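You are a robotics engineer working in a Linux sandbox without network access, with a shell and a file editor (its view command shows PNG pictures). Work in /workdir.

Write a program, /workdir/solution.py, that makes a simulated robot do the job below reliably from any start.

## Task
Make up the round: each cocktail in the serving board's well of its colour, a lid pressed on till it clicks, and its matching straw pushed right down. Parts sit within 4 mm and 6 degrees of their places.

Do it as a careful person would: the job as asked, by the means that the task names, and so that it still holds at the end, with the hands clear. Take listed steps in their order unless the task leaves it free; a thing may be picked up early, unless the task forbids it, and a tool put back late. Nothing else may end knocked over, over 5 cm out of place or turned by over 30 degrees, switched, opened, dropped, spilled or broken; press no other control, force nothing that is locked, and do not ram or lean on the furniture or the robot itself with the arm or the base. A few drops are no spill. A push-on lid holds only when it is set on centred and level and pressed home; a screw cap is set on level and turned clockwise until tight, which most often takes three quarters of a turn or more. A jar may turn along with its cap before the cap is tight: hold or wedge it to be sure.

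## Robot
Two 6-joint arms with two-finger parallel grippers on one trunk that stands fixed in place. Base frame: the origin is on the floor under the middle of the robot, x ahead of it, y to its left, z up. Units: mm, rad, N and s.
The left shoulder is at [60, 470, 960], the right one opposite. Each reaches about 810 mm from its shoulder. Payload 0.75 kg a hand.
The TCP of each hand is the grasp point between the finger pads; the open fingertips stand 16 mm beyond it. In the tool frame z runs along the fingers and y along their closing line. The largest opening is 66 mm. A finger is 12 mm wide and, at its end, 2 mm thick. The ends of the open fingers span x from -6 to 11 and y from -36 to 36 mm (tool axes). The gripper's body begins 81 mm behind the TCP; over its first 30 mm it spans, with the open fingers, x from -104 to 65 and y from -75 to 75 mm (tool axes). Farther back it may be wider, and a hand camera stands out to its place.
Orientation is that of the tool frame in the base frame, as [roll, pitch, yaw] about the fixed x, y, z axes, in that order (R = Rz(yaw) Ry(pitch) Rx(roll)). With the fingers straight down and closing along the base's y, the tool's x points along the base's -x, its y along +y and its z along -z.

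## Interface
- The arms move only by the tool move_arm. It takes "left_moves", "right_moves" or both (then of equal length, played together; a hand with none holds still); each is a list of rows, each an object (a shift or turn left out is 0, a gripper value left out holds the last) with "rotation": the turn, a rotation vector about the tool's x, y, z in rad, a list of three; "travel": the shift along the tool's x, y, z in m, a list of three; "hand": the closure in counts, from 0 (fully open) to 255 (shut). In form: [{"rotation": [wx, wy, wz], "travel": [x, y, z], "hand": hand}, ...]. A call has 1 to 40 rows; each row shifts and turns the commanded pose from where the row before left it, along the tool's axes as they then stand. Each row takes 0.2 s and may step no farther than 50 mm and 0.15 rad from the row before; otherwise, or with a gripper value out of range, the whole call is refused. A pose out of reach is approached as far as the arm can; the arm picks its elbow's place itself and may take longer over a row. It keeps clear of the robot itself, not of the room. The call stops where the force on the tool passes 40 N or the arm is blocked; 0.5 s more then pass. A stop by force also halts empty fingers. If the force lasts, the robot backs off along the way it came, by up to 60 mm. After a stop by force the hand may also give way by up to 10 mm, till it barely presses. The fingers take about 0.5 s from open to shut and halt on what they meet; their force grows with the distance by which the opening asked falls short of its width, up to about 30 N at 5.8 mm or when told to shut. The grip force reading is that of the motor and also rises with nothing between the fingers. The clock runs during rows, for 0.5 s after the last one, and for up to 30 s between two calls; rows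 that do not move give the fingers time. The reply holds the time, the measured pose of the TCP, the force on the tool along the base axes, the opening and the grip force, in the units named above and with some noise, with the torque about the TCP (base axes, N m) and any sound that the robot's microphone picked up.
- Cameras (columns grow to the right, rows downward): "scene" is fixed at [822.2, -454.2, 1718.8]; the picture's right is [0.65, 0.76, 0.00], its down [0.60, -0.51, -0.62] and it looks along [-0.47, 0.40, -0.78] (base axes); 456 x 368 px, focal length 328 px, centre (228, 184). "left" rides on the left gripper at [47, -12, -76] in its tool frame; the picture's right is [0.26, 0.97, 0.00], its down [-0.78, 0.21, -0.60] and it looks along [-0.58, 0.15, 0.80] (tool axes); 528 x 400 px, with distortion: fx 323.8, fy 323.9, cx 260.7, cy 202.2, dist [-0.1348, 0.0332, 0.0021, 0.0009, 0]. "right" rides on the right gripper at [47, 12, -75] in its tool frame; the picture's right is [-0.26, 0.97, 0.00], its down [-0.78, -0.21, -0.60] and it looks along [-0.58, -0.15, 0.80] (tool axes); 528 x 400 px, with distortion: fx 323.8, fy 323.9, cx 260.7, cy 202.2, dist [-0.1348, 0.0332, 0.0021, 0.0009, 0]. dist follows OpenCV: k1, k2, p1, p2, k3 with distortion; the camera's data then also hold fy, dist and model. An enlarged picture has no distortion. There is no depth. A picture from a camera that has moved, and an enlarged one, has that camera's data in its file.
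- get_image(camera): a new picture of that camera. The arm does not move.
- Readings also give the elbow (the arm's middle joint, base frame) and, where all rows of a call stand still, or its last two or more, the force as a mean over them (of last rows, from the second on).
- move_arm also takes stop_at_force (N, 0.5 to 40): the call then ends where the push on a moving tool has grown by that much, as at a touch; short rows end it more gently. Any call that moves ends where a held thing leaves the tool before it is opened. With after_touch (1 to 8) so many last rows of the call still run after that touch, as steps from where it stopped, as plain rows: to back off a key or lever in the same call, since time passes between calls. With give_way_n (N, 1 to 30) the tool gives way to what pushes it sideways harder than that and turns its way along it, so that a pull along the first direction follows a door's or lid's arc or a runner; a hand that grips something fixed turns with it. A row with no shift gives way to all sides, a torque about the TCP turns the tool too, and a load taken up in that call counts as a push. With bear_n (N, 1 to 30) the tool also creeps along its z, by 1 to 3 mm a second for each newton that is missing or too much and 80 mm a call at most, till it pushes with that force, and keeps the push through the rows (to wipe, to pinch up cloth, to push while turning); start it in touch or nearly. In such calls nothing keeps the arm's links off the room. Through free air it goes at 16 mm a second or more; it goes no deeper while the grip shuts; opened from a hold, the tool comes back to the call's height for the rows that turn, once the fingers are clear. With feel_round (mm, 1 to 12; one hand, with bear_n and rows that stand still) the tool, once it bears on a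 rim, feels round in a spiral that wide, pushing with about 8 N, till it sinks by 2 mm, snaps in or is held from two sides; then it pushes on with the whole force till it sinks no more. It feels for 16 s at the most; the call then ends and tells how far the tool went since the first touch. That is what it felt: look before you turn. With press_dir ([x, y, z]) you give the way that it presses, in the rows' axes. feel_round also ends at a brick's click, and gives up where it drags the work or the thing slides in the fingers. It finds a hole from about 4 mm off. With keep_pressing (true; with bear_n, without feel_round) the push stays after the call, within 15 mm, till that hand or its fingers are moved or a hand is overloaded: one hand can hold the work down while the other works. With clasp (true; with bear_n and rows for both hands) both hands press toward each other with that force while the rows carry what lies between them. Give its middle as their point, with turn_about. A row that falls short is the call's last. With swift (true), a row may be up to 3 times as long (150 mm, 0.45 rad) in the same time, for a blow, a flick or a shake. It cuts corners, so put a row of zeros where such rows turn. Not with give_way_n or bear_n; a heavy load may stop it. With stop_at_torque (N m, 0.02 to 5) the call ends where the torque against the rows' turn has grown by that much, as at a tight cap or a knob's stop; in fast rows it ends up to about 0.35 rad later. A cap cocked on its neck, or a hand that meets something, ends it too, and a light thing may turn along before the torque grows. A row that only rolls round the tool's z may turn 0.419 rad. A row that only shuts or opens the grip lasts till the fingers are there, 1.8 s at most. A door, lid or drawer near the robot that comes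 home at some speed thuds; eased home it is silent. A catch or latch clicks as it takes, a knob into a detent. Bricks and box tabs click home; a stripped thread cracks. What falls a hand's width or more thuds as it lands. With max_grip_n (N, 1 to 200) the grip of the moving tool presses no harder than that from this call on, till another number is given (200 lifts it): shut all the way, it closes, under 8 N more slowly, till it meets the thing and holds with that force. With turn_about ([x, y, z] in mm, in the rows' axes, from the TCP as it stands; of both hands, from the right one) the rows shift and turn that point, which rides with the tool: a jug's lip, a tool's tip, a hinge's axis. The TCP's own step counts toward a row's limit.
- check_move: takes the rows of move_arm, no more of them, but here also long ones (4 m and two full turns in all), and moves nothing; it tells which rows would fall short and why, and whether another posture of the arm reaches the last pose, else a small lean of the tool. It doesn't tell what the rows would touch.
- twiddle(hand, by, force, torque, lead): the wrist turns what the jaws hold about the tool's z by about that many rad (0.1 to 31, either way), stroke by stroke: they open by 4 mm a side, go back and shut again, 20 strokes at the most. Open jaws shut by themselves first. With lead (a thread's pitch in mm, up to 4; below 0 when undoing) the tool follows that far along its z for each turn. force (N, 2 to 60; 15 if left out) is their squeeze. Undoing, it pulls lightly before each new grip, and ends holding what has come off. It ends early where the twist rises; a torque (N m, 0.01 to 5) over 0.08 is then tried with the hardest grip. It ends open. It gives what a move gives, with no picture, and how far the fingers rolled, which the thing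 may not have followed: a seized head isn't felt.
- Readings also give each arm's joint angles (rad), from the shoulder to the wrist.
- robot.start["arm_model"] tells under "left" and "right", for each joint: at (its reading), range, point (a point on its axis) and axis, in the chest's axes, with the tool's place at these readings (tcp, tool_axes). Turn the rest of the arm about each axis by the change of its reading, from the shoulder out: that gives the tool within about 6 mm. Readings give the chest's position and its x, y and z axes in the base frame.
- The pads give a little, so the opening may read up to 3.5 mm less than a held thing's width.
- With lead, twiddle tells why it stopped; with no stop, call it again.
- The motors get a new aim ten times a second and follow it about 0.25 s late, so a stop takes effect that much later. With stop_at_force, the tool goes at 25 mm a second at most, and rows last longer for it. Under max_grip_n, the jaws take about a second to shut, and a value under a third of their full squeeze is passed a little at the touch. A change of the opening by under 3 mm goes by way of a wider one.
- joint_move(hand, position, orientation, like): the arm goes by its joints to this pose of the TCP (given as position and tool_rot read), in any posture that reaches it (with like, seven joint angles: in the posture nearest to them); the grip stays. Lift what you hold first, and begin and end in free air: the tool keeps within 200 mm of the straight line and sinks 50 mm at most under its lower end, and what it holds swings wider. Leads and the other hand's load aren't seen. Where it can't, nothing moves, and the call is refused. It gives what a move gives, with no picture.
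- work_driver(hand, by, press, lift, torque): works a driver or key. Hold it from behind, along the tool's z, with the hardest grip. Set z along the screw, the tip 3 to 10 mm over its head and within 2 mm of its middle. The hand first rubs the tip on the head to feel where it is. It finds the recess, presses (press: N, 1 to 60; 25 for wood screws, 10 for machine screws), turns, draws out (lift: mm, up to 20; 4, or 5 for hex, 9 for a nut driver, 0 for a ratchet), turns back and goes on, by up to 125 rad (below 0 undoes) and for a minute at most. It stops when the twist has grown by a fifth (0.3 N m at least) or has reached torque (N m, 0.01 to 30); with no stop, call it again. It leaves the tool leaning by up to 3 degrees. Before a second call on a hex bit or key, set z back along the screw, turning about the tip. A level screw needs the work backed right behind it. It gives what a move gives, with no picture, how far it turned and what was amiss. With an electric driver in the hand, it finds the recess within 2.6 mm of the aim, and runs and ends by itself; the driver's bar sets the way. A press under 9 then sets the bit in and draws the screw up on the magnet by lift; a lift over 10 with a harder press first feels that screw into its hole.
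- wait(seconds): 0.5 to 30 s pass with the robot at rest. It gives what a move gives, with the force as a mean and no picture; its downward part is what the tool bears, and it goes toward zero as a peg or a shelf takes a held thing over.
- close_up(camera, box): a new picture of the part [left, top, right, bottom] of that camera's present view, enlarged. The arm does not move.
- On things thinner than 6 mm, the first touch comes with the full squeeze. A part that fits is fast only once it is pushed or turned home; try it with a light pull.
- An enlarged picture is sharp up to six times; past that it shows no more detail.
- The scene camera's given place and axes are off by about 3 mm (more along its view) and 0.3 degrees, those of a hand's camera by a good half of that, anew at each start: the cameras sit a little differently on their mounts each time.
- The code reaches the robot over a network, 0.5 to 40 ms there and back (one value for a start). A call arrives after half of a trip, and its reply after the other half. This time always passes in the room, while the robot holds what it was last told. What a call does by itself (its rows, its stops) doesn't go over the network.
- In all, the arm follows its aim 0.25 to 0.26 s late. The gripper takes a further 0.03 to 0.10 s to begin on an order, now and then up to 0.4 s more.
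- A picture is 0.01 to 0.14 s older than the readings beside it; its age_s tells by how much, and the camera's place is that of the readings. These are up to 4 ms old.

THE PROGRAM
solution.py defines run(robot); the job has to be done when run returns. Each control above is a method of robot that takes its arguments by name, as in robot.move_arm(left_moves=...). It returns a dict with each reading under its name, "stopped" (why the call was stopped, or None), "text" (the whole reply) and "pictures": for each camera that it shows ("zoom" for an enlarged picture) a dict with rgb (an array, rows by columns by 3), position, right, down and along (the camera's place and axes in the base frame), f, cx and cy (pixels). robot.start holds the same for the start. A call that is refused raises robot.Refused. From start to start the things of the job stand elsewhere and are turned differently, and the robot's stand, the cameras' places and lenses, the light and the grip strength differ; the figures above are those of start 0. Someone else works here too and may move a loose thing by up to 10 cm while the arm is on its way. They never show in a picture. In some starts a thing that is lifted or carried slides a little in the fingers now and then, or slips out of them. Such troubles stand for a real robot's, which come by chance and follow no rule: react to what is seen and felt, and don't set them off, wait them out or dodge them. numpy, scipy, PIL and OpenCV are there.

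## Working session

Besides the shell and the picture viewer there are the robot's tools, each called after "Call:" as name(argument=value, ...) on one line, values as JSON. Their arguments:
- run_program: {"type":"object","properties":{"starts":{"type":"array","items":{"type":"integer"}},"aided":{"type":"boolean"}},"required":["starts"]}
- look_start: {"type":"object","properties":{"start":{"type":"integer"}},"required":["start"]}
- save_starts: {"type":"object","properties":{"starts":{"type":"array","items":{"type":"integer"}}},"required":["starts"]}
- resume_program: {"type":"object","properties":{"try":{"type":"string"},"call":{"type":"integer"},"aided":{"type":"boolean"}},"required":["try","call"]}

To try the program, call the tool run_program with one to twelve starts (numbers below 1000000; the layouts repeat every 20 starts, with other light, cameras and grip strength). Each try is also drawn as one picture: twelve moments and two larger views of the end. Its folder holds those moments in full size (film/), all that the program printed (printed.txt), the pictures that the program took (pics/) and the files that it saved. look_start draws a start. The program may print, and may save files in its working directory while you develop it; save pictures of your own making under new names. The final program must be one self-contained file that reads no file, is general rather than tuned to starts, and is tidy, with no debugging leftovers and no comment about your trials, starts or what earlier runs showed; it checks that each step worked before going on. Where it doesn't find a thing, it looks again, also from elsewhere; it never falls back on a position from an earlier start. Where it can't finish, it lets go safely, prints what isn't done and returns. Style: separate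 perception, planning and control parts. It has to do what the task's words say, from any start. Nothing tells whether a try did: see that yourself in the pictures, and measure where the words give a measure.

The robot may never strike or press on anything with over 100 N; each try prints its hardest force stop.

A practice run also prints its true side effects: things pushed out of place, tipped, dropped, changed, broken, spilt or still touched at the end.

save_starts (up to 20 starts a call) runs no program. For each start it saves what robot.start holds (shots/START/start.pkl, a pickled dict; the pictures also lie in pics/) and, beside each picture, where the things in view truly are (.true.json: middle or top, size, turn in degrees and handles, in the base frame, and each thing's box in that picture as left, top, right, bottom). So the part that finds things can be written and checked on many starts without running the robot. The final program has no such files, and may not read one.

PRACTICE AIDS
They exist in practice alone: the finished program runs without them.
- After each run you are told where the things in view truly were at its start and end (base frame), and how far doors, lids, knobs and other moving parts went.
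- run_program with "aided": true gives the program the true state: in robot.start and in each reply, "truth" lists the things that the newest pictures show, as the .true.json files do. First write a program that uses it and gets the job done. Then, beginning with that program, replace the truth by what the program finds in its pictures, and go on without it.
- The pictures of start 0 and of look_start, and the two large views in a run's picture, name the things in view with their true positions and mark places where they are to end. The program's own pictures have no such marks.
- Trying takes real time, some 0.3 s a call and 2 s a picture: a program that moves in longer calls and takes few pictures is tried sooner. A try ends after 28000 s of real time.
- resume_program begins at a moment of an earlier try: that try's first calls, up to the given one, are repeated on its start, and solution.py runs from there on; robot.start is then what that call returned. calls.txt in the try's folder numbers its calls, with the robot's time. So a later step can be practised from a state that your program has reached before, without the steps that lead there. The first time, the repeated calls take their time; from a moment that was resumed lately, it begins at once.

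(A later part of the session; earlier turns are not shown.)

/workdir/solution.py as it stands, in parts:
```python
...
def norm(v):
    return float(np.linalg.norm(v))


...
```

View /workdir/runs/030_start93/film.png

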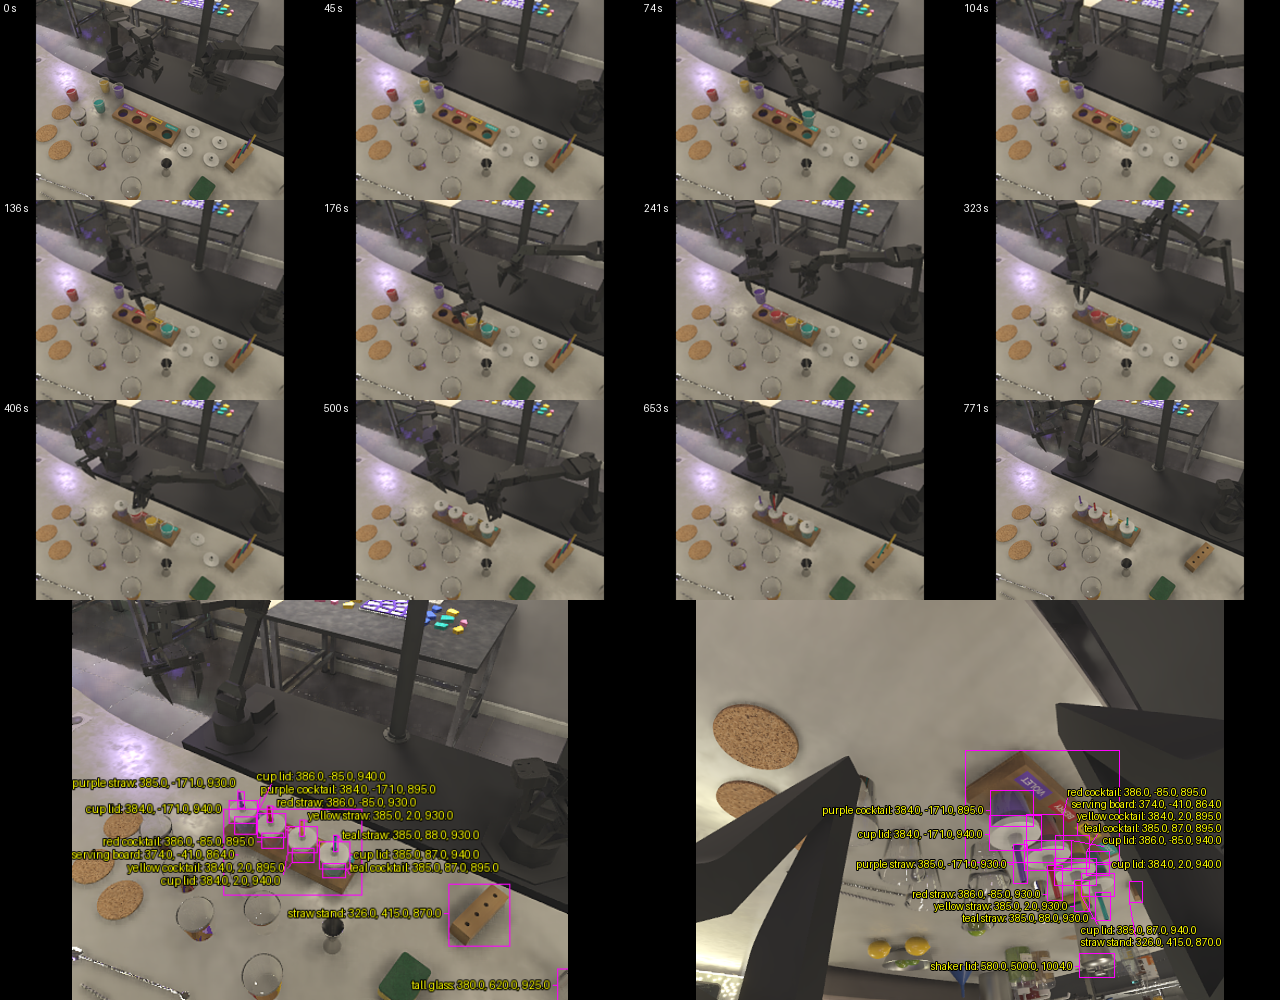

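Call:
run_program(starts=[95,96,97,98,99,100,101,102,103,104,105,106])

```text
start 95: the program ran to its end; ended at 720 s after 508 calls; force stops 0; side effects: none; picture: runs/031_start95/film.png
truly, at the start (base frame, mm): serving board middle [354.0, -53.0, 864.0], turned -96.0 degrees; teal cocktail middle [388.0, -295.0, 889.0], turned 143.0 degrees; teal straw middle [391.0, 442.0, 926.0], turned -62.0 degrees; yellow cocktail middle [316.0, -426.0, 889.0], turned 74.0 degrees; yellow straw middle [331.0, 409.0, 926.0], turned -62.0 degrees; red cocktail middle [418.0, -413.0, 889.0], turned -95.0 degrees; red straw middle [421.0, 458.0, 926.0], turned -62.0 degrees; purple cocktail middle [288.0, -306.0, 889.0], turned 23.0 degrees; purple straw middle [361.0, 426.0, 926.0], turned -62.0 degrees; cup lid middle [279.0, 178.0, 862.0], turned -80.0 degrees; cup lid middle [321.0, 324.0, 862.0], turned -83.0 degrees; cup lid middle [378.0, 188.0, 862.0], turned -110.0 degrees; cup lid middle [420.0, 284.0, 862.0], turned 100.0 degrees; plastic cup middle [515.0, -60.0, 887.0], turned 30.0 degrees; jigger middle [540.0, 170.0, 894.0], turned -90.0 degrees; straw stand middle [376.0, 434.0, 870.0], turned 28.0 degrees
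truly, at the end (base frame, mm): serving board middle [355.0, -52.0, 864.0], turned -96.0 degrees; teal cocktail middle [381.0, 74.0, 895.0], turned 165.0 degrees; teal straw middle [382.0, 74.0, 930.0], turned -107.0 degrees; yellow cocktail middle [371.0, -9.0, 895.0], turned 131.0 degrees; yellow straw middle [371.0, -9.0, 930.0], turned -106.0 degrees; red cocktail middle [361.0, -96.0, 895.0], turned -53.0 degrees; red straw middle [361.0, -96.0, 930.0], turned -152.0 degrees; purple cocktail middle [352.0, -183.0, 895.0], turned 32.0 degrees; purple straw middle [352.0, -182.0, 930.0], turned 147.0 degrees; cup lid middle [352.0, -183.0, 940.0], turned -126.0 degrees; cup lid middle [361.0, -96.0, 940.0], turned -143.0 degrees; cup lid middle [381.0, 74.0, 940.0], turned -119.0 degrees; cup lid middle [371.0, -9.0, 940.0], turned 73.0 degrees; straw stand middle [371.0, 433.0, 870.0], turned 29.0 degrees; tall glass middle [380.0, 620.0, 925.0], turned -90.0 degrees; shaker lid middle [580.0, 500.0, 1004.0], turned -90.0 degrees

start 96: the program ran to its end; ended at 721 s after 544 calls; force stops 0; side effects: none; picture: runs/031_start96/film.png
truly, at the start (base frame, mm): serving board middle [383.0, 64.0, 864.0], turned -87.0 degrees; teal cocktail middle [358.0, -221.0, 889.0], turned 3.0 degrees; teal straw middle [413.0, 498.0, 926.0], turned -81.0 degrees; yellow cocktail middle [270.0, -228.0, 889.0], turned -74.0 degrees; yellow straw middle [345.0, 488.0, 926.0], turned -81.0 degrees; red cocktail middle [308.0, -364.0, 889.0], turned 52.0 degrees; red straw middle [446.0, 503.0, 926.0], turned -81.0 degrees; purple cocktail middle [270.0, -139.0, 889.0], turned -85.0 degrees; purple straw middle [379.0, 493.0, 926.0], turned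 -81.0 degrees; cup lid middle [272.0, 259.0, 862.0], turned -93.0 degrees; cup lid middle [293.0, 395.0, 862.0], turned -116.0 degrees; cup lid middle [370.0, 294.0, 862.0], turned -102.0 degrees; cup lid middle [426.0, 400.0, 862.0], turned -44.0 degrees; coaster middle [530.0, -370.0, 853.0], turned -90.0 degrees; straw stand middle [396.0, 495.0, 870.0], turned 9.0 degrees; shaker lid middle [580.0, 600.0, 1004.0], turned -90.0 degrees
truly, at the end (base frame, mm): serving board middle [383.0, 64.0, 864.0], turned -87.0 degrees; teal cocktail middle [386.0, 195.0, 895.0], turned 61.0 degrees; teal straw middle [385.0, 195.0, 930.0], turned -126.0 degrees; yellow cocktail middle [391.0, 109.0, 895.0], turned -34.0 degrees; yellow straw middle [391.0, 108.0, 930.0], turned -126.0 degrees; red cocktail middle [396.0, 22.0, 895.0], turned 96.0 degrees; red straw middle [396.0, 22.0, 930.0], turned -138.0 degrees; purple cocktail middle [401.0, -63.0, 895.0], turned -92.0 degrees; purple straw middle [401.0, -63.0, 930.0], turned -142.0 degrees; cup lid middle [391.0, 109.0, 940.0], turned -94.0 degrees; cup lid middle [401.0, -63.0, 940.0], turned -174.0 degrees; cup lid middle [396.0, 22.0, 940.0], turned -125.0 degrees; cup lid middle [386.0, 195.0, 940.0], turned -84.0 degrees; straw stand middle [392.0, 494.0, 870.0], turned 8.0 degrees; tall glass middle [380.0, 720.0, 925.0], turned -90.0 degrees; sponge middle [540.0, 430.0, 866.0]

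start 97: the program ran to its end; ended at 813 s after 565 calls; force stops 0; side effects: none; picture: runs/031_start97/film.png
truly, at the start (base frame, mm): serving board middle [375.0, -90.0, 864.0], turned -90.0 degrees; teal cocktail middle [417.0, -369.0, 889.0], turned -127.0 degrees; teal straw middle [391.0, 324.0, 926.0], turned -89.0 degrees; yellow cocktail middle [302.0, -563.0, 889.0], turned -107.0 degrees; yellow straw middle [323.0, 322.0, 926.0], turned -89.0 degrees; red cocktail middle [411.0, -469.0, 889.0], turned -133.0 degrees; red straw middle [425.0, 324.0, 926.0], turned -89.0 degrees; purple cocktail middle [301.0, -340.0, 889.0], turned -54.0 degrees; purple straw middle [357.0, 323.0, 926.0], turned -89.0 degrees; cup lid middle [310.0, 145.0, 862.0], turned -108.0 degrees; cup lid middle [295.0, 241.0, 862.0], turned -85.0 degrees; cup lid middle [444.0, 152.0, 862.0], turned 116.0 degrees; cup lid middle [401.0, 246.0, 862.0], turned -90.0 degrees; plastic cup middle [515.0, -110.0, 887.0], turned 30.0 degrees; straw stand middle [374.0, 323.0, 870.0], turned 1.0 degrees; plastic cup middle [580.0, -250.0, 887.0], turned -90.0 degrees
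truly, at the end (base frame, mm): serving board middle [375.0, -90.0, 864.0], turned -90.0 degrees; teal cocktail middle [385.0, 38.0, 895.0], turned -66.0 degrees; teal straw middle [386.0, 39.0, 930.0], turned -138.0 degrees; yellow cocktail middle [386.0, -47.0, 895.0], turned -35.0 degrees; yellow straw middle [386.0, -47.0, 930.0], turned -148.0 degrees; red cocktail middle [385.0, -134.0, 895.0], turned -88.0 degrees; red straw middle [385.0, -134.0, 930.0], turned 144.0 degrees; purple cocktail middle [385.0, -220.0, 895.0], turned -45.0 degrees; purple straw middle [384.0, -220.0, 930.0], turned 153.0 degrees; cup lid middle [385.0, -134.0, 940.0], turned -129.0 degrees; cup lid middle [386.0, -47.0, 940.0], turned -119.0 degrees; cup lid middle [385.0, -220.0, 940.0], turned 62.0 degrees; cup lid middle [385.0, 38.0, 940.0], turned -170.0 degrees; tall glass middle [380.0, 570.0, 925.0], turned -90.0 degrees; straw stand middle [373.0, 325.0, 870.0], turned 1.0 degrees; shaker lid middle [580.0, 450.0, 1004.0], turned -90.0 degrees

start 98: the program ran to its end; ended at 693 s after 489 calls; force stops 0; side effects: none; picture: runs/031_start98/film.png
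truly, at the start (base frame, mm): serving board middle [336.0, 6.0, 864.0], turned -97.0 degrees; teal cocktail middle [468.0, -152.0, 889.0], turned 161.0 degrees; teal straw middle [328.0, 468.0, 926.0], turned -61.0 degrees; yellow cocktail middle [266.0, -425.0, 889.0], turned 13.0 degrees; yellow straw middle [269.0, 436.0, 926.0], turned -61.0 degrees; red cocktail middle [395.0, -337.0, 889.0], turned -47.0 degrees; red straw middle [358.0, 485.0, 926.0], turned -61.0 degrees; purple cocktail middle [284.0, -240.0, 889.0], turned 19.0 degrees; purple straw middle [298.0, 452.0, 926.0], turned -61.0 degrees; cup lid middle [300.0, 246.0, 862.0], turned -105.0 degrees; cup lid middle [296.0, 354.0, 862.0], turned -86.0 degrees; cup lid middle [404.0, 241.0, 862.0], turned -87.0 degrees; cup lid middle [397.0, 342.0, 862.0], turned -85.0 degrees; straw stand middle [313.0, 460.0, 870.0], turned 29.0 degrees; plastic cup middle [515.0, -10.0, 887.0], turned 30.0 degrees; sponge middle [540.0, 380.0, 866.0]
truly, at the end (base frame, mm): serving board middle [336.0, 5.0, 864.0], turned -97.0 degrees; teal cocktail middle [361.0, 132.0, 895.0], turned -144.0 degrees; teal straw middle [361.0, 133.0, 930.0], turned -127.0 degrees; yellow cocktail middle [351.0, 46.0, 895.0], turned 71.0 degrees; yellow straw middle [351.0, 47.0, 930.0], turned -102.0 degrees; red cocktail middle [341.0, -40.0, 895.0], turned -15.0 degrees; red straw middle [341.0, -39.0, 930.0], turned -139.0 degrees; purple cocktail middle [331.0, -125.0, 895.0], turned 26.0 degrees; purple straw middle [331.0, -125.0, 930.0], turned 179.0 degrees; cup lid middle [351.0, 46.0, 940.0], turned -118.0 degrees; cup lid middle [361.0, 132.0, 940.0], turned -109.0 degrees; cup lid middle [331.0, -125.0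, 940.0], turned -89.0 degrees; cup lid middle [341.0, -40.0, 940.0], turned -126.0 degrees; straw stand middle [312.0, 460.0, 870.0], turned 29.0 degrees; tall glass middle [380.0, 670.0, 925.0], turned -90.0 degrees; shaker lid middle [580.0, 550.0, 1004.0], turned -90.0 degrees

start 99: the program ran to its end; ended at 819 s after 576 calls; force stops 0; side effects: none; picture: runs/031_start99/film.png
truly, at the start (base frame, mm): serving board middle [371.0, -98.0, 864.0], turned -87.0 degrees; teal cocktail middle [422.0, -330.0, 889.0], turned -75.0 degrees; teal straw middle [328.0, 367.0, 926.0], turned -102.0 degrees; yellow cocktail middle [290.0, -512.0, 889.0], turned -89.0 degrees; yellow straw middle [261.0, 381.0, 926.0], turned -102.0 degrees; red cocktail middle [386.0, -512.0, 889.0], turned -84.0 degrees; red straw middle [361.0, 361.0, 926.0], turned -102.0 degrees; purple cocktail middle [329.0, -376.0, 889.0], turned 0.0 degrees; purple straw middle [294.0, 374.0, 926.0], turned -102.0 degrees; cup lid middle [279.0, 148.0, 862.0], turned 54.0 degrees; cup lid middle [298.0, 254.0, 862.0], turned 6.0 degrees; cup lid middle [424.0, 141.0, 862.0], turned -63.0 degrees; cup lid middle [421.0, 257.0, 862.0], turned -92.0 degrees; plastic cup middle [515.0, -110.0, 887.0], turned 30.0 degrees; jigger middle [540.0, 120.0, 894.0], turned -90.0 degrees; straw stand middle [311.0, 371.0, 870.0], turned -12.0 degrees
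truly, at the end (base frame, mm): serving board middle [370.0, -99.0, 864.0], turned -88.0 degrees; teal cocktail middle [376.0, 30.0, 895.0], turned -38.0 degrees; teal straw middle [376.0, 31.0, 930.0], turned -146.0 degrees; yellow cocktail middle [379.0, -54.0, 895.0], turned -27.0 degrees; yellow straw middle [379.0, -54.0, 930.0], turned -159.0 degrees; red cocktail middle [382.0, -142.0, 895.0], turned -31.0 degrees; red straw middle [382.0, -142.0, 930.0], turned 143.0 degrees; purple cocktail middle [386.0, -227.0, 895.0], turned 27.0 degrees; purple straw middle [386.0, -227.0, 930.0], turned 146.0 degrees; cup lid middle [382.0, -142.0, 940.0], turned 29.0 degrees; cup lid middle [376.0, 30.0, 940.0], turned -7.0 degrees; cup lid middle [379.0, -54.0, 940.0], turned -80.0 degrees; cup lid middle [386.0, -227.0, 940.0], turned -157.0 degrees; straw stand middle [308.0, 373.0, 870.0], turned -11.0 degrees; tall glass middle [380.0, 570.0, 925.0], turned -90.0 degrees; shaker lid middle [580.0, 450.0, 1004.0], turned -90.0 degrees

start 100: the program ran to its end; ended at 852 s after 605 calls; force stops 0; side effects: none; picture: runs/031_start100/film.png
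truly, at the start (base frame, mm): serving board middle [468.0, 7.0, 864.0], turned -87.0 degrees; teal cocktail middle [503.0, -254.0, 889.0], turned 7.0 degrees; teal straw middle [468.0, 488.0, 926.0], turned -53.0 degrees; yellow cocktail middle [379.0, -346.0, 889.0], turned -48.0 degrees; yellow straw middle [413.0, 447.0, 926.0], turned -53.0 degrees; red cocktail middle [514.0, -364.0, 889.0], turned -159.0 degrees; red straw middle [495.0, 508.0, 926.0], turned -53.0 degrees; purple cocktail middle [396.0, -241.0, 889.0], turned 33.0 degrees; purple straw middle [440.0, 467.0, 926.0], turned -53.0 degrees; cup lid middle [372.0, 238.0, 862.0], turned -78.0 degrees; cup lid middle [388.0, 361.0, 862.0], turned -96.0 degrees; cup lid middle [525.0, 235.0, 862.0], turned 84.0 degrees; cup lid middle [529.0, 330.0, 862.0], turned 104.0 degrees; plastic cup middle [615.0, -10.0, 887.0], turned 30.0 degrees; straw stand middle [454.0, 478.0, 870.0], turned 37.0 degrees; jigger middle [640.0, 220.0, 894.0], turned -90.0 degrees
truly, at the end (base frame, mm): serving board middle [468.0, 7.0, 864.0], turned -87.0 degrees; teal cocktail middle [472.0, 137.0, 895.0], turned 30.0 degrees; teal straw middle [471.0, 138.0, 930.0], turned -94.0 degrees; yellow cocktail middle [477.0, 50.0, 895.0], turned 11.0 degrees; yellow straw middle [477.0, 51.0, 930.0], turned -95.0 degrees; red cocktail middle [480.0, -36.0, 895.0], turned -115.0 degrees; red straw middle [481.0, -36.0, 930.0], turned 156.0 degrees; purple cocktail middle [486.0, -122.0, 895.0], turned 38.0 degrees; purple straw middle [486.0, -121.0, 930.0], turned -146.0 degrees; cup lid middle [486.0, -122.0, 940.0], turned -116.0 degrees; cup lid middle [472.0, 137.0, 940.0], turned -118.0 degrees; cup lid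 middle [480.0, -36.0, 940.0], turned 81.0 degrees; cup lid middle [477.0, 50.0, 940.0], turned 75.0 degrees; straw stand middle [451.0, 477.0, 870.0], turned 36.0 degrees; tall glass middle [480.0, 670.0, 925.0], turned -90.0 degrees; shaker lid middle [680.0, 550.0, 1004.0], turned -90.0 degrees
Trouble: the teal cup is not where it was

start 101: the program ran to its end; ended at 864 s after 591 calls; force stops 0; side effects: none; picture: runs/031_start101/film.png
truly, at the start (base frame, mm): serving board middle [479.0, -105.0, 864.0], turned -91.0 degrees; teal cocktail middle [495.0, -325.0, 889.0], turned -92.0 degrees; teal straw middle [430.0, 373.0, 926.0], turned -76.0 degrees; yellow cocktail middle [422.0, -457.0, 889.0], turned -69.0 degrees; yellow straw middle [364.0, 357.0, 926.0], turned -76.0 degrees; red cocktail middle [521.0, -448.0, 889.0], turned 75.0 degrees; red straw middle [463.0, 381.0, 926.0], turned -76.0 degrees; purple cocktail middle [393.0, -340.0, 889.0], turned 122.0 degrees; purple straw middle [397.0, 365.0, 926.0], turned -76.0 degrees; cup lid middle [429.0, 128.0, 862.0], turned -87.0 degrees; cup lid middle [366.0, 275.0, 862.0], turned -88.0 degrees; cup lid middle [538.0, 141.0, 862.0], turned -161.0 degrees; cup lid middle [513.0, 262.0, 862.0], turned -62.0 degrees; straw stand middle [414.0, 369.0, 870.0], turned 14.0 degrees; plastic cup middle [615.0, -110.0, 887.0], turned 30.0 degrees; jigger middle [640.0, 120.0, 894.0], turned -90.0 degrees
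truly, at the end (base frame, mm): serving board middle [479.0, -105.0, 864.0], turned -91.0 degrees; teal cocktail middle [491.0, 25.0, 895.0], turned -88.0 degrees; teal straw middle [491.0, 26.0, 930.0], turned -126.0 degrees; yellow cocktail middle [489.0, -63.0, 895.0], turned -26.0 degrees; yellow straw middle [489.0, -62.0, 930.0], turned -126.0 degrees; red cocktail middle [488.0, -148.0, 895.0], turned 110.0 degrees; red straw middle [488.0, -149.0, 930.0], turned -154.0 degrees; purple cocktail middle [487.0, -234.0, 895.0], turned 140.0 degrees; purple straw middle [487.0, -233.0, 930.0], turned -150.0 degrees; cup lid middle [489.0, -63.0, 940.0], turned -93.0 degrees; cup lid middle [491.0, 25.0, 940.0], turned -128.0 degrees; cup lid middle [487.0, -234.0, 940.0], turned 151.0 degrees; cup lid middle [488.0, -148.0, 940.0], turned -111.0 degrees; straw stand middle [414.0, 371.0, 870.0], turned 13.0 degrees; tall glass middle [480.0, 570.0, 925.0], turned -90.0 degrees; tumbler middle [420.0, 710.0, 896.0], turned -90.0 degrees

start 102: the program ran to its end; ended at 773 s after 555 calls; force stops 0; side effects: none; picture: runs/031_start102/film.png
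truly, at the start (base frame, mm): serving board middle [382.0, 56.0, 864.0], turned -89.0 degrees; teal cocktail middle [409.0, -196.0, 889.0], turned -120.0 degrees; teal straw middle [354.0, 523.0, 926.0], turned -74.0 degrees; yellow cocktail middle [317.0, -272.0, 889.0], turned 101.0 degrees; yellow straw middle [289.0, 504.0, 926.0], turned -74.0 degrees; red cocktail middle [385.0, -413.0, 889.0], turned 114.0 degrees; red straw middle [387.0, 532.0, 926.0], turned -74.0 degrees; purple cocktail middle [277.0, -173.0, 889.0], turned 33.0 degrees; purple straw middle [322.0, 514.0, 926.0], turned -74.0 degrees; cup lid middle [284.0, 291.0, 862.0], turned 66.0 degrees; cup lid middle [277.0, 414.0, 862.0], turned -94.0 degrees; cup lid middle [419.0, 281.0, 862.0], turned -90.0 degrees; cup lid middle [422.0, 420.0, 862.0], turned 98.0 degrees; plastic cup middle [515.0, 40.0, 887.0], turned 30.0 degrees; straw stand middle [338.0, 518.0, 870.0], turned 16.0 degrees; plastic cup middle [580.0, -100.0, 887.0], turned -90.0 degrees
truly, at the end (base frame, mm): serving board middle [382.0, 57.0, 864.0], turned -89.0 degrees; teal cocktail middle [389.0, 186.0, 895.0], turned -70.0 degrees; teal straw middle [389.0, 187.0, 930.0], turned -126.0 degrees; yellow cocktail middle [391.0, 101.0, 895.0], turned 93.0 degrees; yellow straw middle [390.0, 101.0, 930.0], turned -127.0 degrees; red cocktail middle [393.0, 13.0, 895.0], turned 168.0 degrees; red straw middle [393.0, 13.0, 930.0], turned -140.0 degrees; purple cocktail middle [394.0, -71.0, 895.0], turned 29.0 degrees; purple straw middle [394.0, -71.0, 930.0], turned 159.0 degrees; cup lid middle [391.0, 101.0, 940.0], turned 56.0 degrees; cup lid middle [394.0, -71.0, 940.0], turned -159.0 degrees; cup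 lid middle [393.0, 13.0, 940.0], turned -117.0 degrees; cup lid middle [389.0, 186.0, 940.0], turned 65.0 degrees; straw stand middle [335.0, 517.0, 870.0], turned 15.0 degrees; sponge middle [540.0, 430.0, 866.0]; tall glass middle [380.0, 720.0, 925.0], turned -90.0 degrees

start 103: the program ran to its end; ended at 752 s after 538 calls; force stops 0; side effects: none; picture: runs/031_start103/film.png
truly, at the start (base frame, mm): serving board middle [440.0, 14.0, 864.0], turned -90.0 degrees; teal cocktail middle [453.0, -219.0, 889.0], turned 39.0 degrees; teal straw middle [429.0, 475.0, 926.0], turned -94.0 degrees; yellow cocktail middle [363.0, -324.0, 889.0], turned -12.0 degrees; yellow straw middle [361.0, 480.0, 926.0], turned -94.0 degrees; red cocktail middle [451.0, -427.0, 889.0], turned -106.0 degrees; red straw middle [463.0, 472.0, 926.0], turned -94.0 degrees; purple cocktail middle [332.0, -219.0, 889.0], turned 127.0 degrees; purple straw middle [395.0, 478.0, 926.0], turned -94.0 degrees; cup lid middle [316.0, 216.0, 862.0], turned -1.0 degrees; cup lid middle [346.0, 360.0, 862.0], turned 170.0 degrees; cup lid middle [471.0, 253.0, 862.0], turned 103.0 degrees; cup lid middle [465.0, 362.0, 862.0], turned -98.0 degrees; plastic cup middle [565.0, -10.0, 887.0], turned 30.0 degrees; jigger middle [590.0, 220.0, 894.0], turned -90.0 degrees; straw stand middle [412.0, 476.0, 870.0], turned -4.0 degrees
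truly, at the end (base frame, mm): serving board middle [440.0, 14.0, 864.0], turned -90.0 degrees; teal cocktail middle [450.0, 144.0, 895.0], turned 84.0 degrees; teal straw middle [449.0, 144.0, 930.0], turned -141.0 degrees; yellow cocktail middle [450.0, 58.0, 895.0], turned -12.0 degrees; yellow straw middle [449.0, 58.0, 930.0], turned -148.0 degrees; red cocktail middle [450.0, -30.0, 895.0], turned -63.0 degrees; red straw middle [450.0, -29.0, 930.0], turned 152.0 degrees; purple cocktail middle [449.0, -115.0, 895.0], turned 128.0 degrees; purple straw middle [449.0, -115.0, 930.0], turned 159.0 degrees; cup lid middle [450.0, 58.0, 940.0], turned -2.0 degrees; cup lid middle [449.0, -115.0, 940.0], turned 155.0 degrees; cup lid middle [450.0, -30.0, 940.0], turned 99.0 degrees; cup lid middle [450.0, 144.0, 940.0], turned -122.0 degrees; straw stand middle [409.0, 478.0, 870.0], turned -5.0 degrees; tall glass middle [430.0, 670.0, 925.0], turned -90.0 degrees; shaker lid middle [630.0, 550.0, 1004.0], turned -90.0 degrees

start 104: the program ran to its end; ended at 810 s after 587 calls; force stops 0; side effects: none; picture: runs/031_start104/film.png
truly, at the start (base frame, mm): serving board middle [467.0, -49.0, 864.0], turned -97.0 degrees; teal cocktail middle [463.0, -281.0, 889.0], turned -104.0 degrees; teal straw middle [464.0, 395.0, 926.0], turned -96.0 degrees; yellow cocktail middle [389.0, -409.0, 889.0], turned 78.0 degrees; yellow straw middle [397.0, 402.0, 926.0], turned -96.0 degrees; red cocktail middle [508.0, -384.0, 889.0], turned -46.0 degrees; red straw middle [498.0, 392.0, 926.0], turned -96.0 degrees; purple cocktail middle [367.0, -307.0, 889.0], turned 83.0 degrees; purple straw middle [430.0, 399.0, 926.0],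 turned -96.0 degrees; cup lid middle [392.0, 186.0, 862.0], turned -89.0 degrees; cup lid middle [389.0, 297.0, 862.0], turned -102.0 degrees; cup lid middle [559.0, 199.0, 862.0], turned -100.0 degrees; cup lid middle [510.0, 297.0, 862.0], turned -88.0 degrees; straw stand middle [447.0, 397.0, 870.0], turned -6.0 degrees; jigger middle [640.0, 170.0, 894.0], turned -90.0 degrees; plastic cup middle [615.0, -60.0, 887.0], turned 30.0 degrees
truly, at the end (base frame, mm): serving board middle [466.0, -49.0, 864.0], turned -97.0 degrees; teal cocktail middle [491.0, 79.0, 895.0], turned -69.0 degrees; teal straw middle [491.0, 79.0, 930.0], turned -127.0 degrees; yellow cocktail middle [481.0, -7.0, 895.0], turned 116.0 degrees; yellow straw middle [481.0, -7.0, 930.0], turned -153.0 degrees; red cocktail middle [471.0, -93.0, 895.0], turned -14.0 degrees; red straw middle [470.0, -94.0, 930.0], turned 169.0 degrees; purple cocktail middle [461.0, -179.0, 895.0], turned 91.0 degrees; purple straw middle [460.0, -180.0, 930.0], turned 178.0 degrees; cup lid middle [471.0, -93.0, 940.0], turned -132.0 degrees; cup lid middle [461.0, -179.0, 940.0], turned -151.0 degrees; cup lid middle [481.0, -7.0, 940.0], turned -117.0 degrees; cup lid middle [491.0, 79.0, 940.0], turned -130.0 degrees; straw stand middle [447.0, 397.0, 870.0], turned -6.0 degrees; tall glass middle [480.0, 620.0, 925.0], turned -90.0 degrees; tumbler middle [420.0, 760.0, 896.0], turned -90.0 degrees

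start 105: the program ran to its end; ended at 823 s after 548 calls; force stops 0; side effects: none; picture: runs/031_start105/film.png
truly, at the start (base frame, mm): serving board middle [477.0, -46.0, 864.0], turned -90.0 degrees; teal cocktail middle [524.0, -276.0, 889.0], turned -93.0 degrees; teal straw middle [473.0, 435.0, 926.0], turned -86.0 degrees; yellow cocktail middle [430.0, -497.0, 889.0], turned 59.0 degrees; yellow straw middle [405.0, 431.0, 926.0], turned -86.0 degrees; red cocktail middle [519.0, -372.0, 889.0], turned -14.0 degrees; red straw middle [507.0, 438.0, 926.0], turned -86.0 degrees; purple cocktail middle [380.0, -305.0, 889.0], turned 33.0 degrees; purple straw middle [439.0, 433.0, 926.0], turned -86.0 degrees; cup lid middle [395.0, 200.0, 862.0], turned -106.0 degrees; cup lid middle [395.0, 339.0, 862.0], turned -73.0 degrees; cup lid middle [520.0, 183.0, 862.0], turned -74.0 degrees; cup lid middle [510.0, 311.0, 862.0], turned -27.0 degrees; straw stand middle [456.0, 434.0, 870.0], turned 4.0 degrees; jigger middle [640.0, 170.0, 894.0], turned -90.0 degrees; plastic cup middle [615.0, -60.0, 887.0], turned 30.0 degrees
truly, at the end (base frame, mm): serving board middle [477.0, -47.0, 864.0], turned -90.0 degrees; teal cocktail middle [486.0, 83.0, 895.0], turned -23.0 degrees; teal straw middle [487.0, 83.0, 930.0], turned -121.0 degrees; yellow cocktail middle [487.0, -2.0, 895.0], turned 130.0 degrees; yellow straw middle [487.0, -3.0, 930.0], turned -149.0 degrees; red cocktail middle [487.0, -90.0, 895.0], turned 16.0 degrees; red straw middle [487.0, -90.0, 930.0], turned 158.0 degrees; purple cocktail middle [489.0, -175.0, 895.0], turned 40.0 degrees; purple straw middle [488.0, -175.0, 930.0], turned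 -156.0 degrees; cup lid middle [489.0, -175.0, 940.0], turned -144.0 degrees; cup lid middle [486.0, 83.0, 940.0], turned -103.0 degrees; cup lid middle [487.0, -90.0, 940.0], turned -66.0 degrees; cup lid middle [487.0, -2.0, 940.0], turned -75.0 degrees; straw stand middle [455.0, 435.0, 870.0], turned 4.0 degrees; tall glass middle [480.0, 620.0, 925.0], turned -90.0 degrees; tumbler middle [420.0, 760.0, 896.0], turned -90.0 degrees
Trouble: the teal cup is not where it was

start 106: the program ran to its end; ended at 768 s after 528 calls; force stops 0; side effects: none; picture: runs/031_start106/film.png
truly, at the start (base frame, mm): serving board middle [379.0, -36.0, 864.0], turned -91.0 degrees; teal cocktail middle [372.0, -264.0, 889.0], turned -15.0 degrees; teal straw middle [343.0, 426.0, 926.0], turned -104.0 degrees; yellow cocktail middle [269.0, -324.0, 889.0], turned -106.0 degrees; yellow straw middle [277.0, 442.0, 926.0], turned -104.0 degrees; red cocktail middle [356.0, -424.0, 889.0], turned -47.0 degrees; red straw middle [376.0, 418.0, 926.0], turned -104.0 degrees; purple cocktail middle [267.0, -231.0, 889.0], turned -6.0 degrees; purple straw middle [310.0, 434.0, 926.0], turned -104.0 degrees; cup lid middle [296.0, 203.0, 862.0], turned -82.0 degrees; cup lid middle [296.0, 330.0, 862.0], turned 25.0 degrees; cup lid middle [435.0, 204.0, 862.0], turned 13.0 degrees; cup lid middle [400.0, 301.0, 862.0], turned -96.0 degrees; straw stand middle [327.0, 430.0, 870.0], turned -14.0 degrees; jigger middle [540.0, 170.0, 894.0], turned -90.0 degrees; plastic cup middle [515.0, -60.0, 887.0], turned 30.0 degrees
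truly, at the end (base frame, mm): serving board middle [379.0, -35.0, 864.0], turned -91.0 degrees; teal cocktail middle [390.0, 94.0, 895.0], turned -22.0 degrees; teal straw middle [390.0, 93.0, 930.0], turned -148.0 degrees; yellow cocktail middle [391.0, 7.0, 895.0], turned -85.0 degrees; yellow straw middle [391.0, 7.0, 930.0], turned -155.0 degrees; red cocktail middle [389.0, -79.0, 895.0], turned 4.0 degrees; red straw middle [389.0, -78.0, 930.0], turned 148.0 degrees; purple cocktail middle [388.0, -166.0, 895.0], turned 2.0 degrees; purple straw middle [388.0, -166.0, 930.0], turned 161.0 degrees; cup lid middle [388.0, -166.0, 940.0], turned -141.0 degrees; cup lid middle [390.0, 94.0, 940.0], turned 2.0 degrees; cup lid middle [389.0, -79.0, 940.0], turned -30.0 degrees; cup lid middle [391.0, 7.0, 940.0], turned -124.0 degrees; straw stand middle [327.0, 431.0, 870.0], turned -14.0 degrees; tall glass middle [380.0, 620.0, 925.0], turned -90.0 degrees; shaker lid middle [580.0, 500.0, 1004.0], turned -90.0 degrees
Trouble: the purple cup is not where it was
```

```bash
cd /workdir; md5sum solution.py runs/030_start83/solution.py runs/031_start106/solution.py; ls runs/031_start95; sed -n 1,3p runs/031_start95/calls.txt | cut -c1-250; cat runs/03[01]_*/printed.txt; for d in runs/03[01]_*; do echo -n "$(grep -c snap $d/calls.txt) "; done; echo
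python - <<'EOF'
import numpy as np
# start: board x,y,turn ; cups teal,yellow,red,purple ; straws in the same order (true end lines; lids equal the cups)
D={83:(440,14,-90,450,144,451,58,451,-30,450,-116, 449,144,451,59,451,-30,450,-116),
84:(466,-48,-97,491,78,483,-7,471,-93,462,-178, 491,78,483,-6,471,-93,462,-178),
85:(477,-46,-90,486,82,487,-2,487,-89,488,-176, 486,82,487,-2,487,-89,488,-176),
86:(379,-36,-91,390,93,389,8,389,-80,388,-166, 389,93,389,9,390,-80,388,-167),
87:(394,11,-90,405,141,403,54,404,-31,405,-118, 405,141,403,54,404,-32,405,-119),
88:(391,-58,-88,398,72,400,-14,403,-101,405,-187, 398,72,401,-13,403,-101,404,-187),
89:(441,26,-90,451,155,451,69,451,-17,453,-104, 451,156,451,70,451,-17,453,-103),
90:(436,-44,-90,447,86,448,-2,447,-88,446,-172, 446,87,447,-1,447,-89,446,-172),
91:(383,-50,-88,388,78,391,-7,395,-94,397,-180, 388,78,391,-7,395,-94,397,-180),
92:(472,1,-87,477,132,481,45,484,-40,488,-127, 476,132,480,45,484,-40,488,-126),
93:(374,-41,-90,385,87,384,2,386,-85,384,-171, 385,88,385,2,386,-85,385,-171),
94:(416,-135,-93,433,-8,430,-93,424,-179,420,-264, 433,-7,429,-93,424,-180,419,-264),
95:(355,-52,-96,381,74,371,-9,361,-96,352,-183, 382,74,371,-9,361,-96,352,-182),
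96:(383,64,-87,386,195,391,109,396,22,401,-63, 385,195,391,108,396,22,401,-63),
97:(375,-90,-90,385,38,386,-47,385,-134,385,-220, 386,39,386,-47,385,-134,384,-220),
98:(336,5,-97,361,132,351,46,341,-40,331,-125, 361,133,351,47,341,-39,331,-125),
99:(370,-99,-88,376,30,379,-54,382,-142,386,-227, 376,31,379,-54,382,-142,386,-227),
100:(468,7,-87,472,137,477,50,480,-36,486,-122, 471,138,477,51,481,-36,486,-121),
101:(479,-105,-91,491,25,489,-63,488,-148,487,-234, 491,26,489,-62,488,-149,487,-233),
102:(382,57,-89,389,186,391,101,393,13,394,-71, 389,187,390,101,393,13,394,-71),
103:(440,14,-90,450,144,450,58,450,-30,449,-115, 449,144,449,58,450,-29,449,-115),
104:(466,-49,-97,491,79,481,-7,471,-93,461,-179, 491,79,481,-7,470,-94,460,-180),
105:(477,-47,-90,486,83,487,-2,487,-90,489,-175, 487,83,487,-3,487,-90,488,-175),
106:(379,-35,-91,390,94,391,7,389,-79,388,-166, 390,93,391,7,389,-78,388,-166)}
out={}
for k,v in D.items():
    a=np.radians(v[2]);R=np.array([[np.cos(a),-np.sin(a)],[np.sin(a),np.cos(a)]])
    w=np.array([[ (i-1.5)*86.1,11.2] for i in range(4)])@R.T+v[:2]
    p=np.array(v[3:]).reshape(2,4,2)
    out[k]=round(float(np.linalg.norm(p-w,axis=-1).max()),1)
print(out,max(out.values()))
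EOF
```

```text
9beb8edd8a06901764965e6a58f9ab8a  solution.py
9beb8edd8a06901764965e6a58f9ab8a  runs/030_start83/solution.py
9beb8edd8a06901764965e6a58f9ab8a  runs/031_start106/solution.py
calls.txt
film
film.png
pics
printed.txt
solution.py
1 1.6 s move_arm
2 2.7 s move_arm
3 8.4 s move_arm
Trouble: the teal cup is not where it was
Trouble: the lid near the yellow cup is not where it was
Trouble: the lid is not where it was
Trouble: the teal cup is not where it was
Trouble: the teal cup is not where it was
Trouble: the purple cup is not where it was
0 0 0 0 0 0 0 0 0 0 0 0 0 0 0 0 0 0 0 0 0 0 0 0 
{83: 2.4, 84: 2.0, 85: 2.5, 86: 3.5, 87: 2.2, 88: 2.7, 89: 1.5, 90: 2.2, 91: 2.2, 92: 2.4, 93: 1.5, 94: 1.7, 95: 2.7, 96: 2.8, 97: 2.4, 98: 2.2, 99: 1.7, 100: 2.0, 101: 2.5, 102: 2.6, 103: 2.4, 104: 2.2, 105: 2.4, 106: 2.6} 3.5
```

View /workdir/runs/031_start106/film.png

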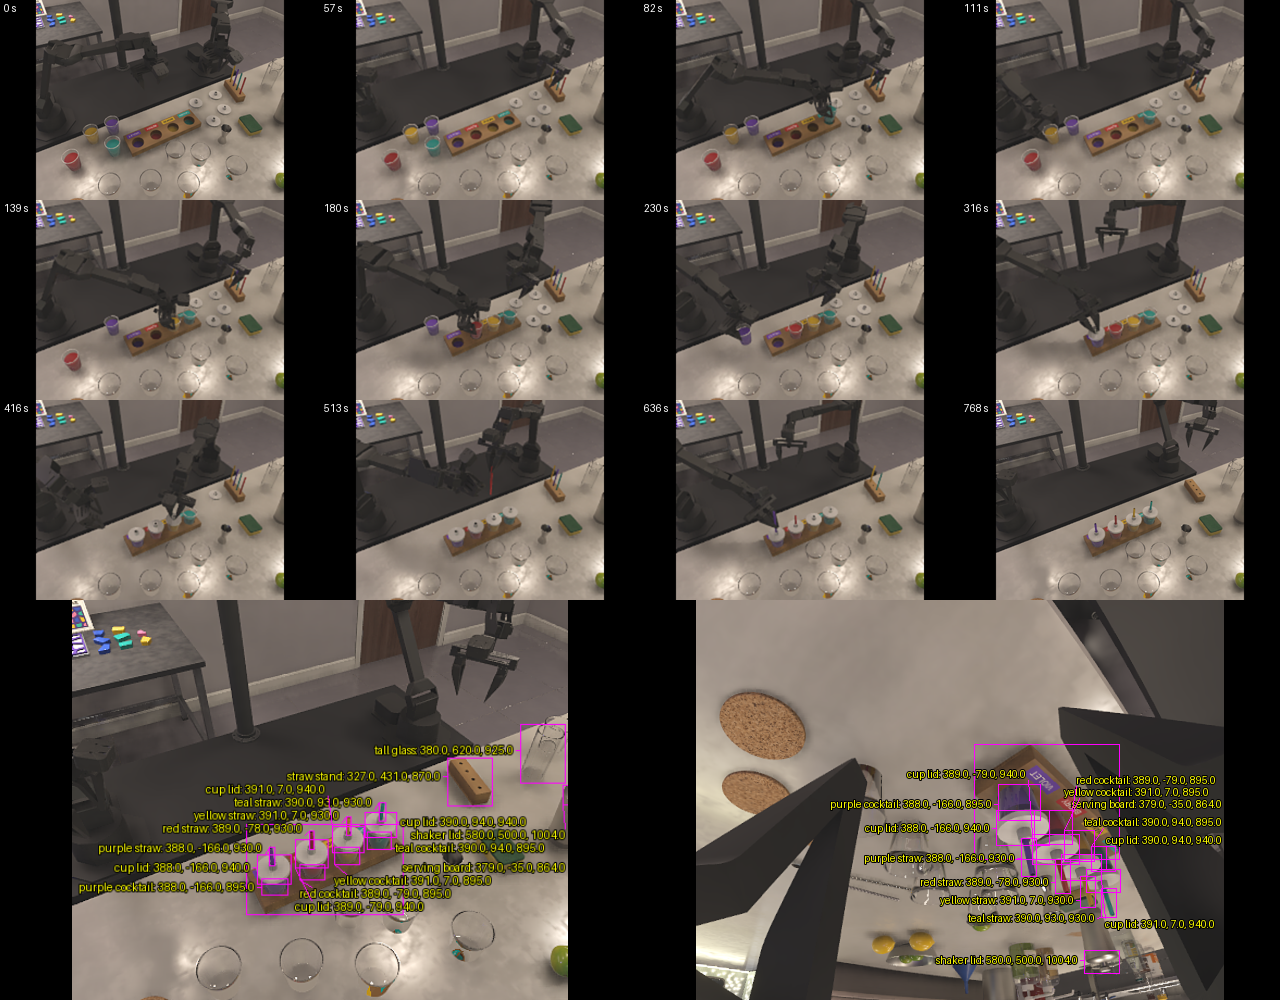

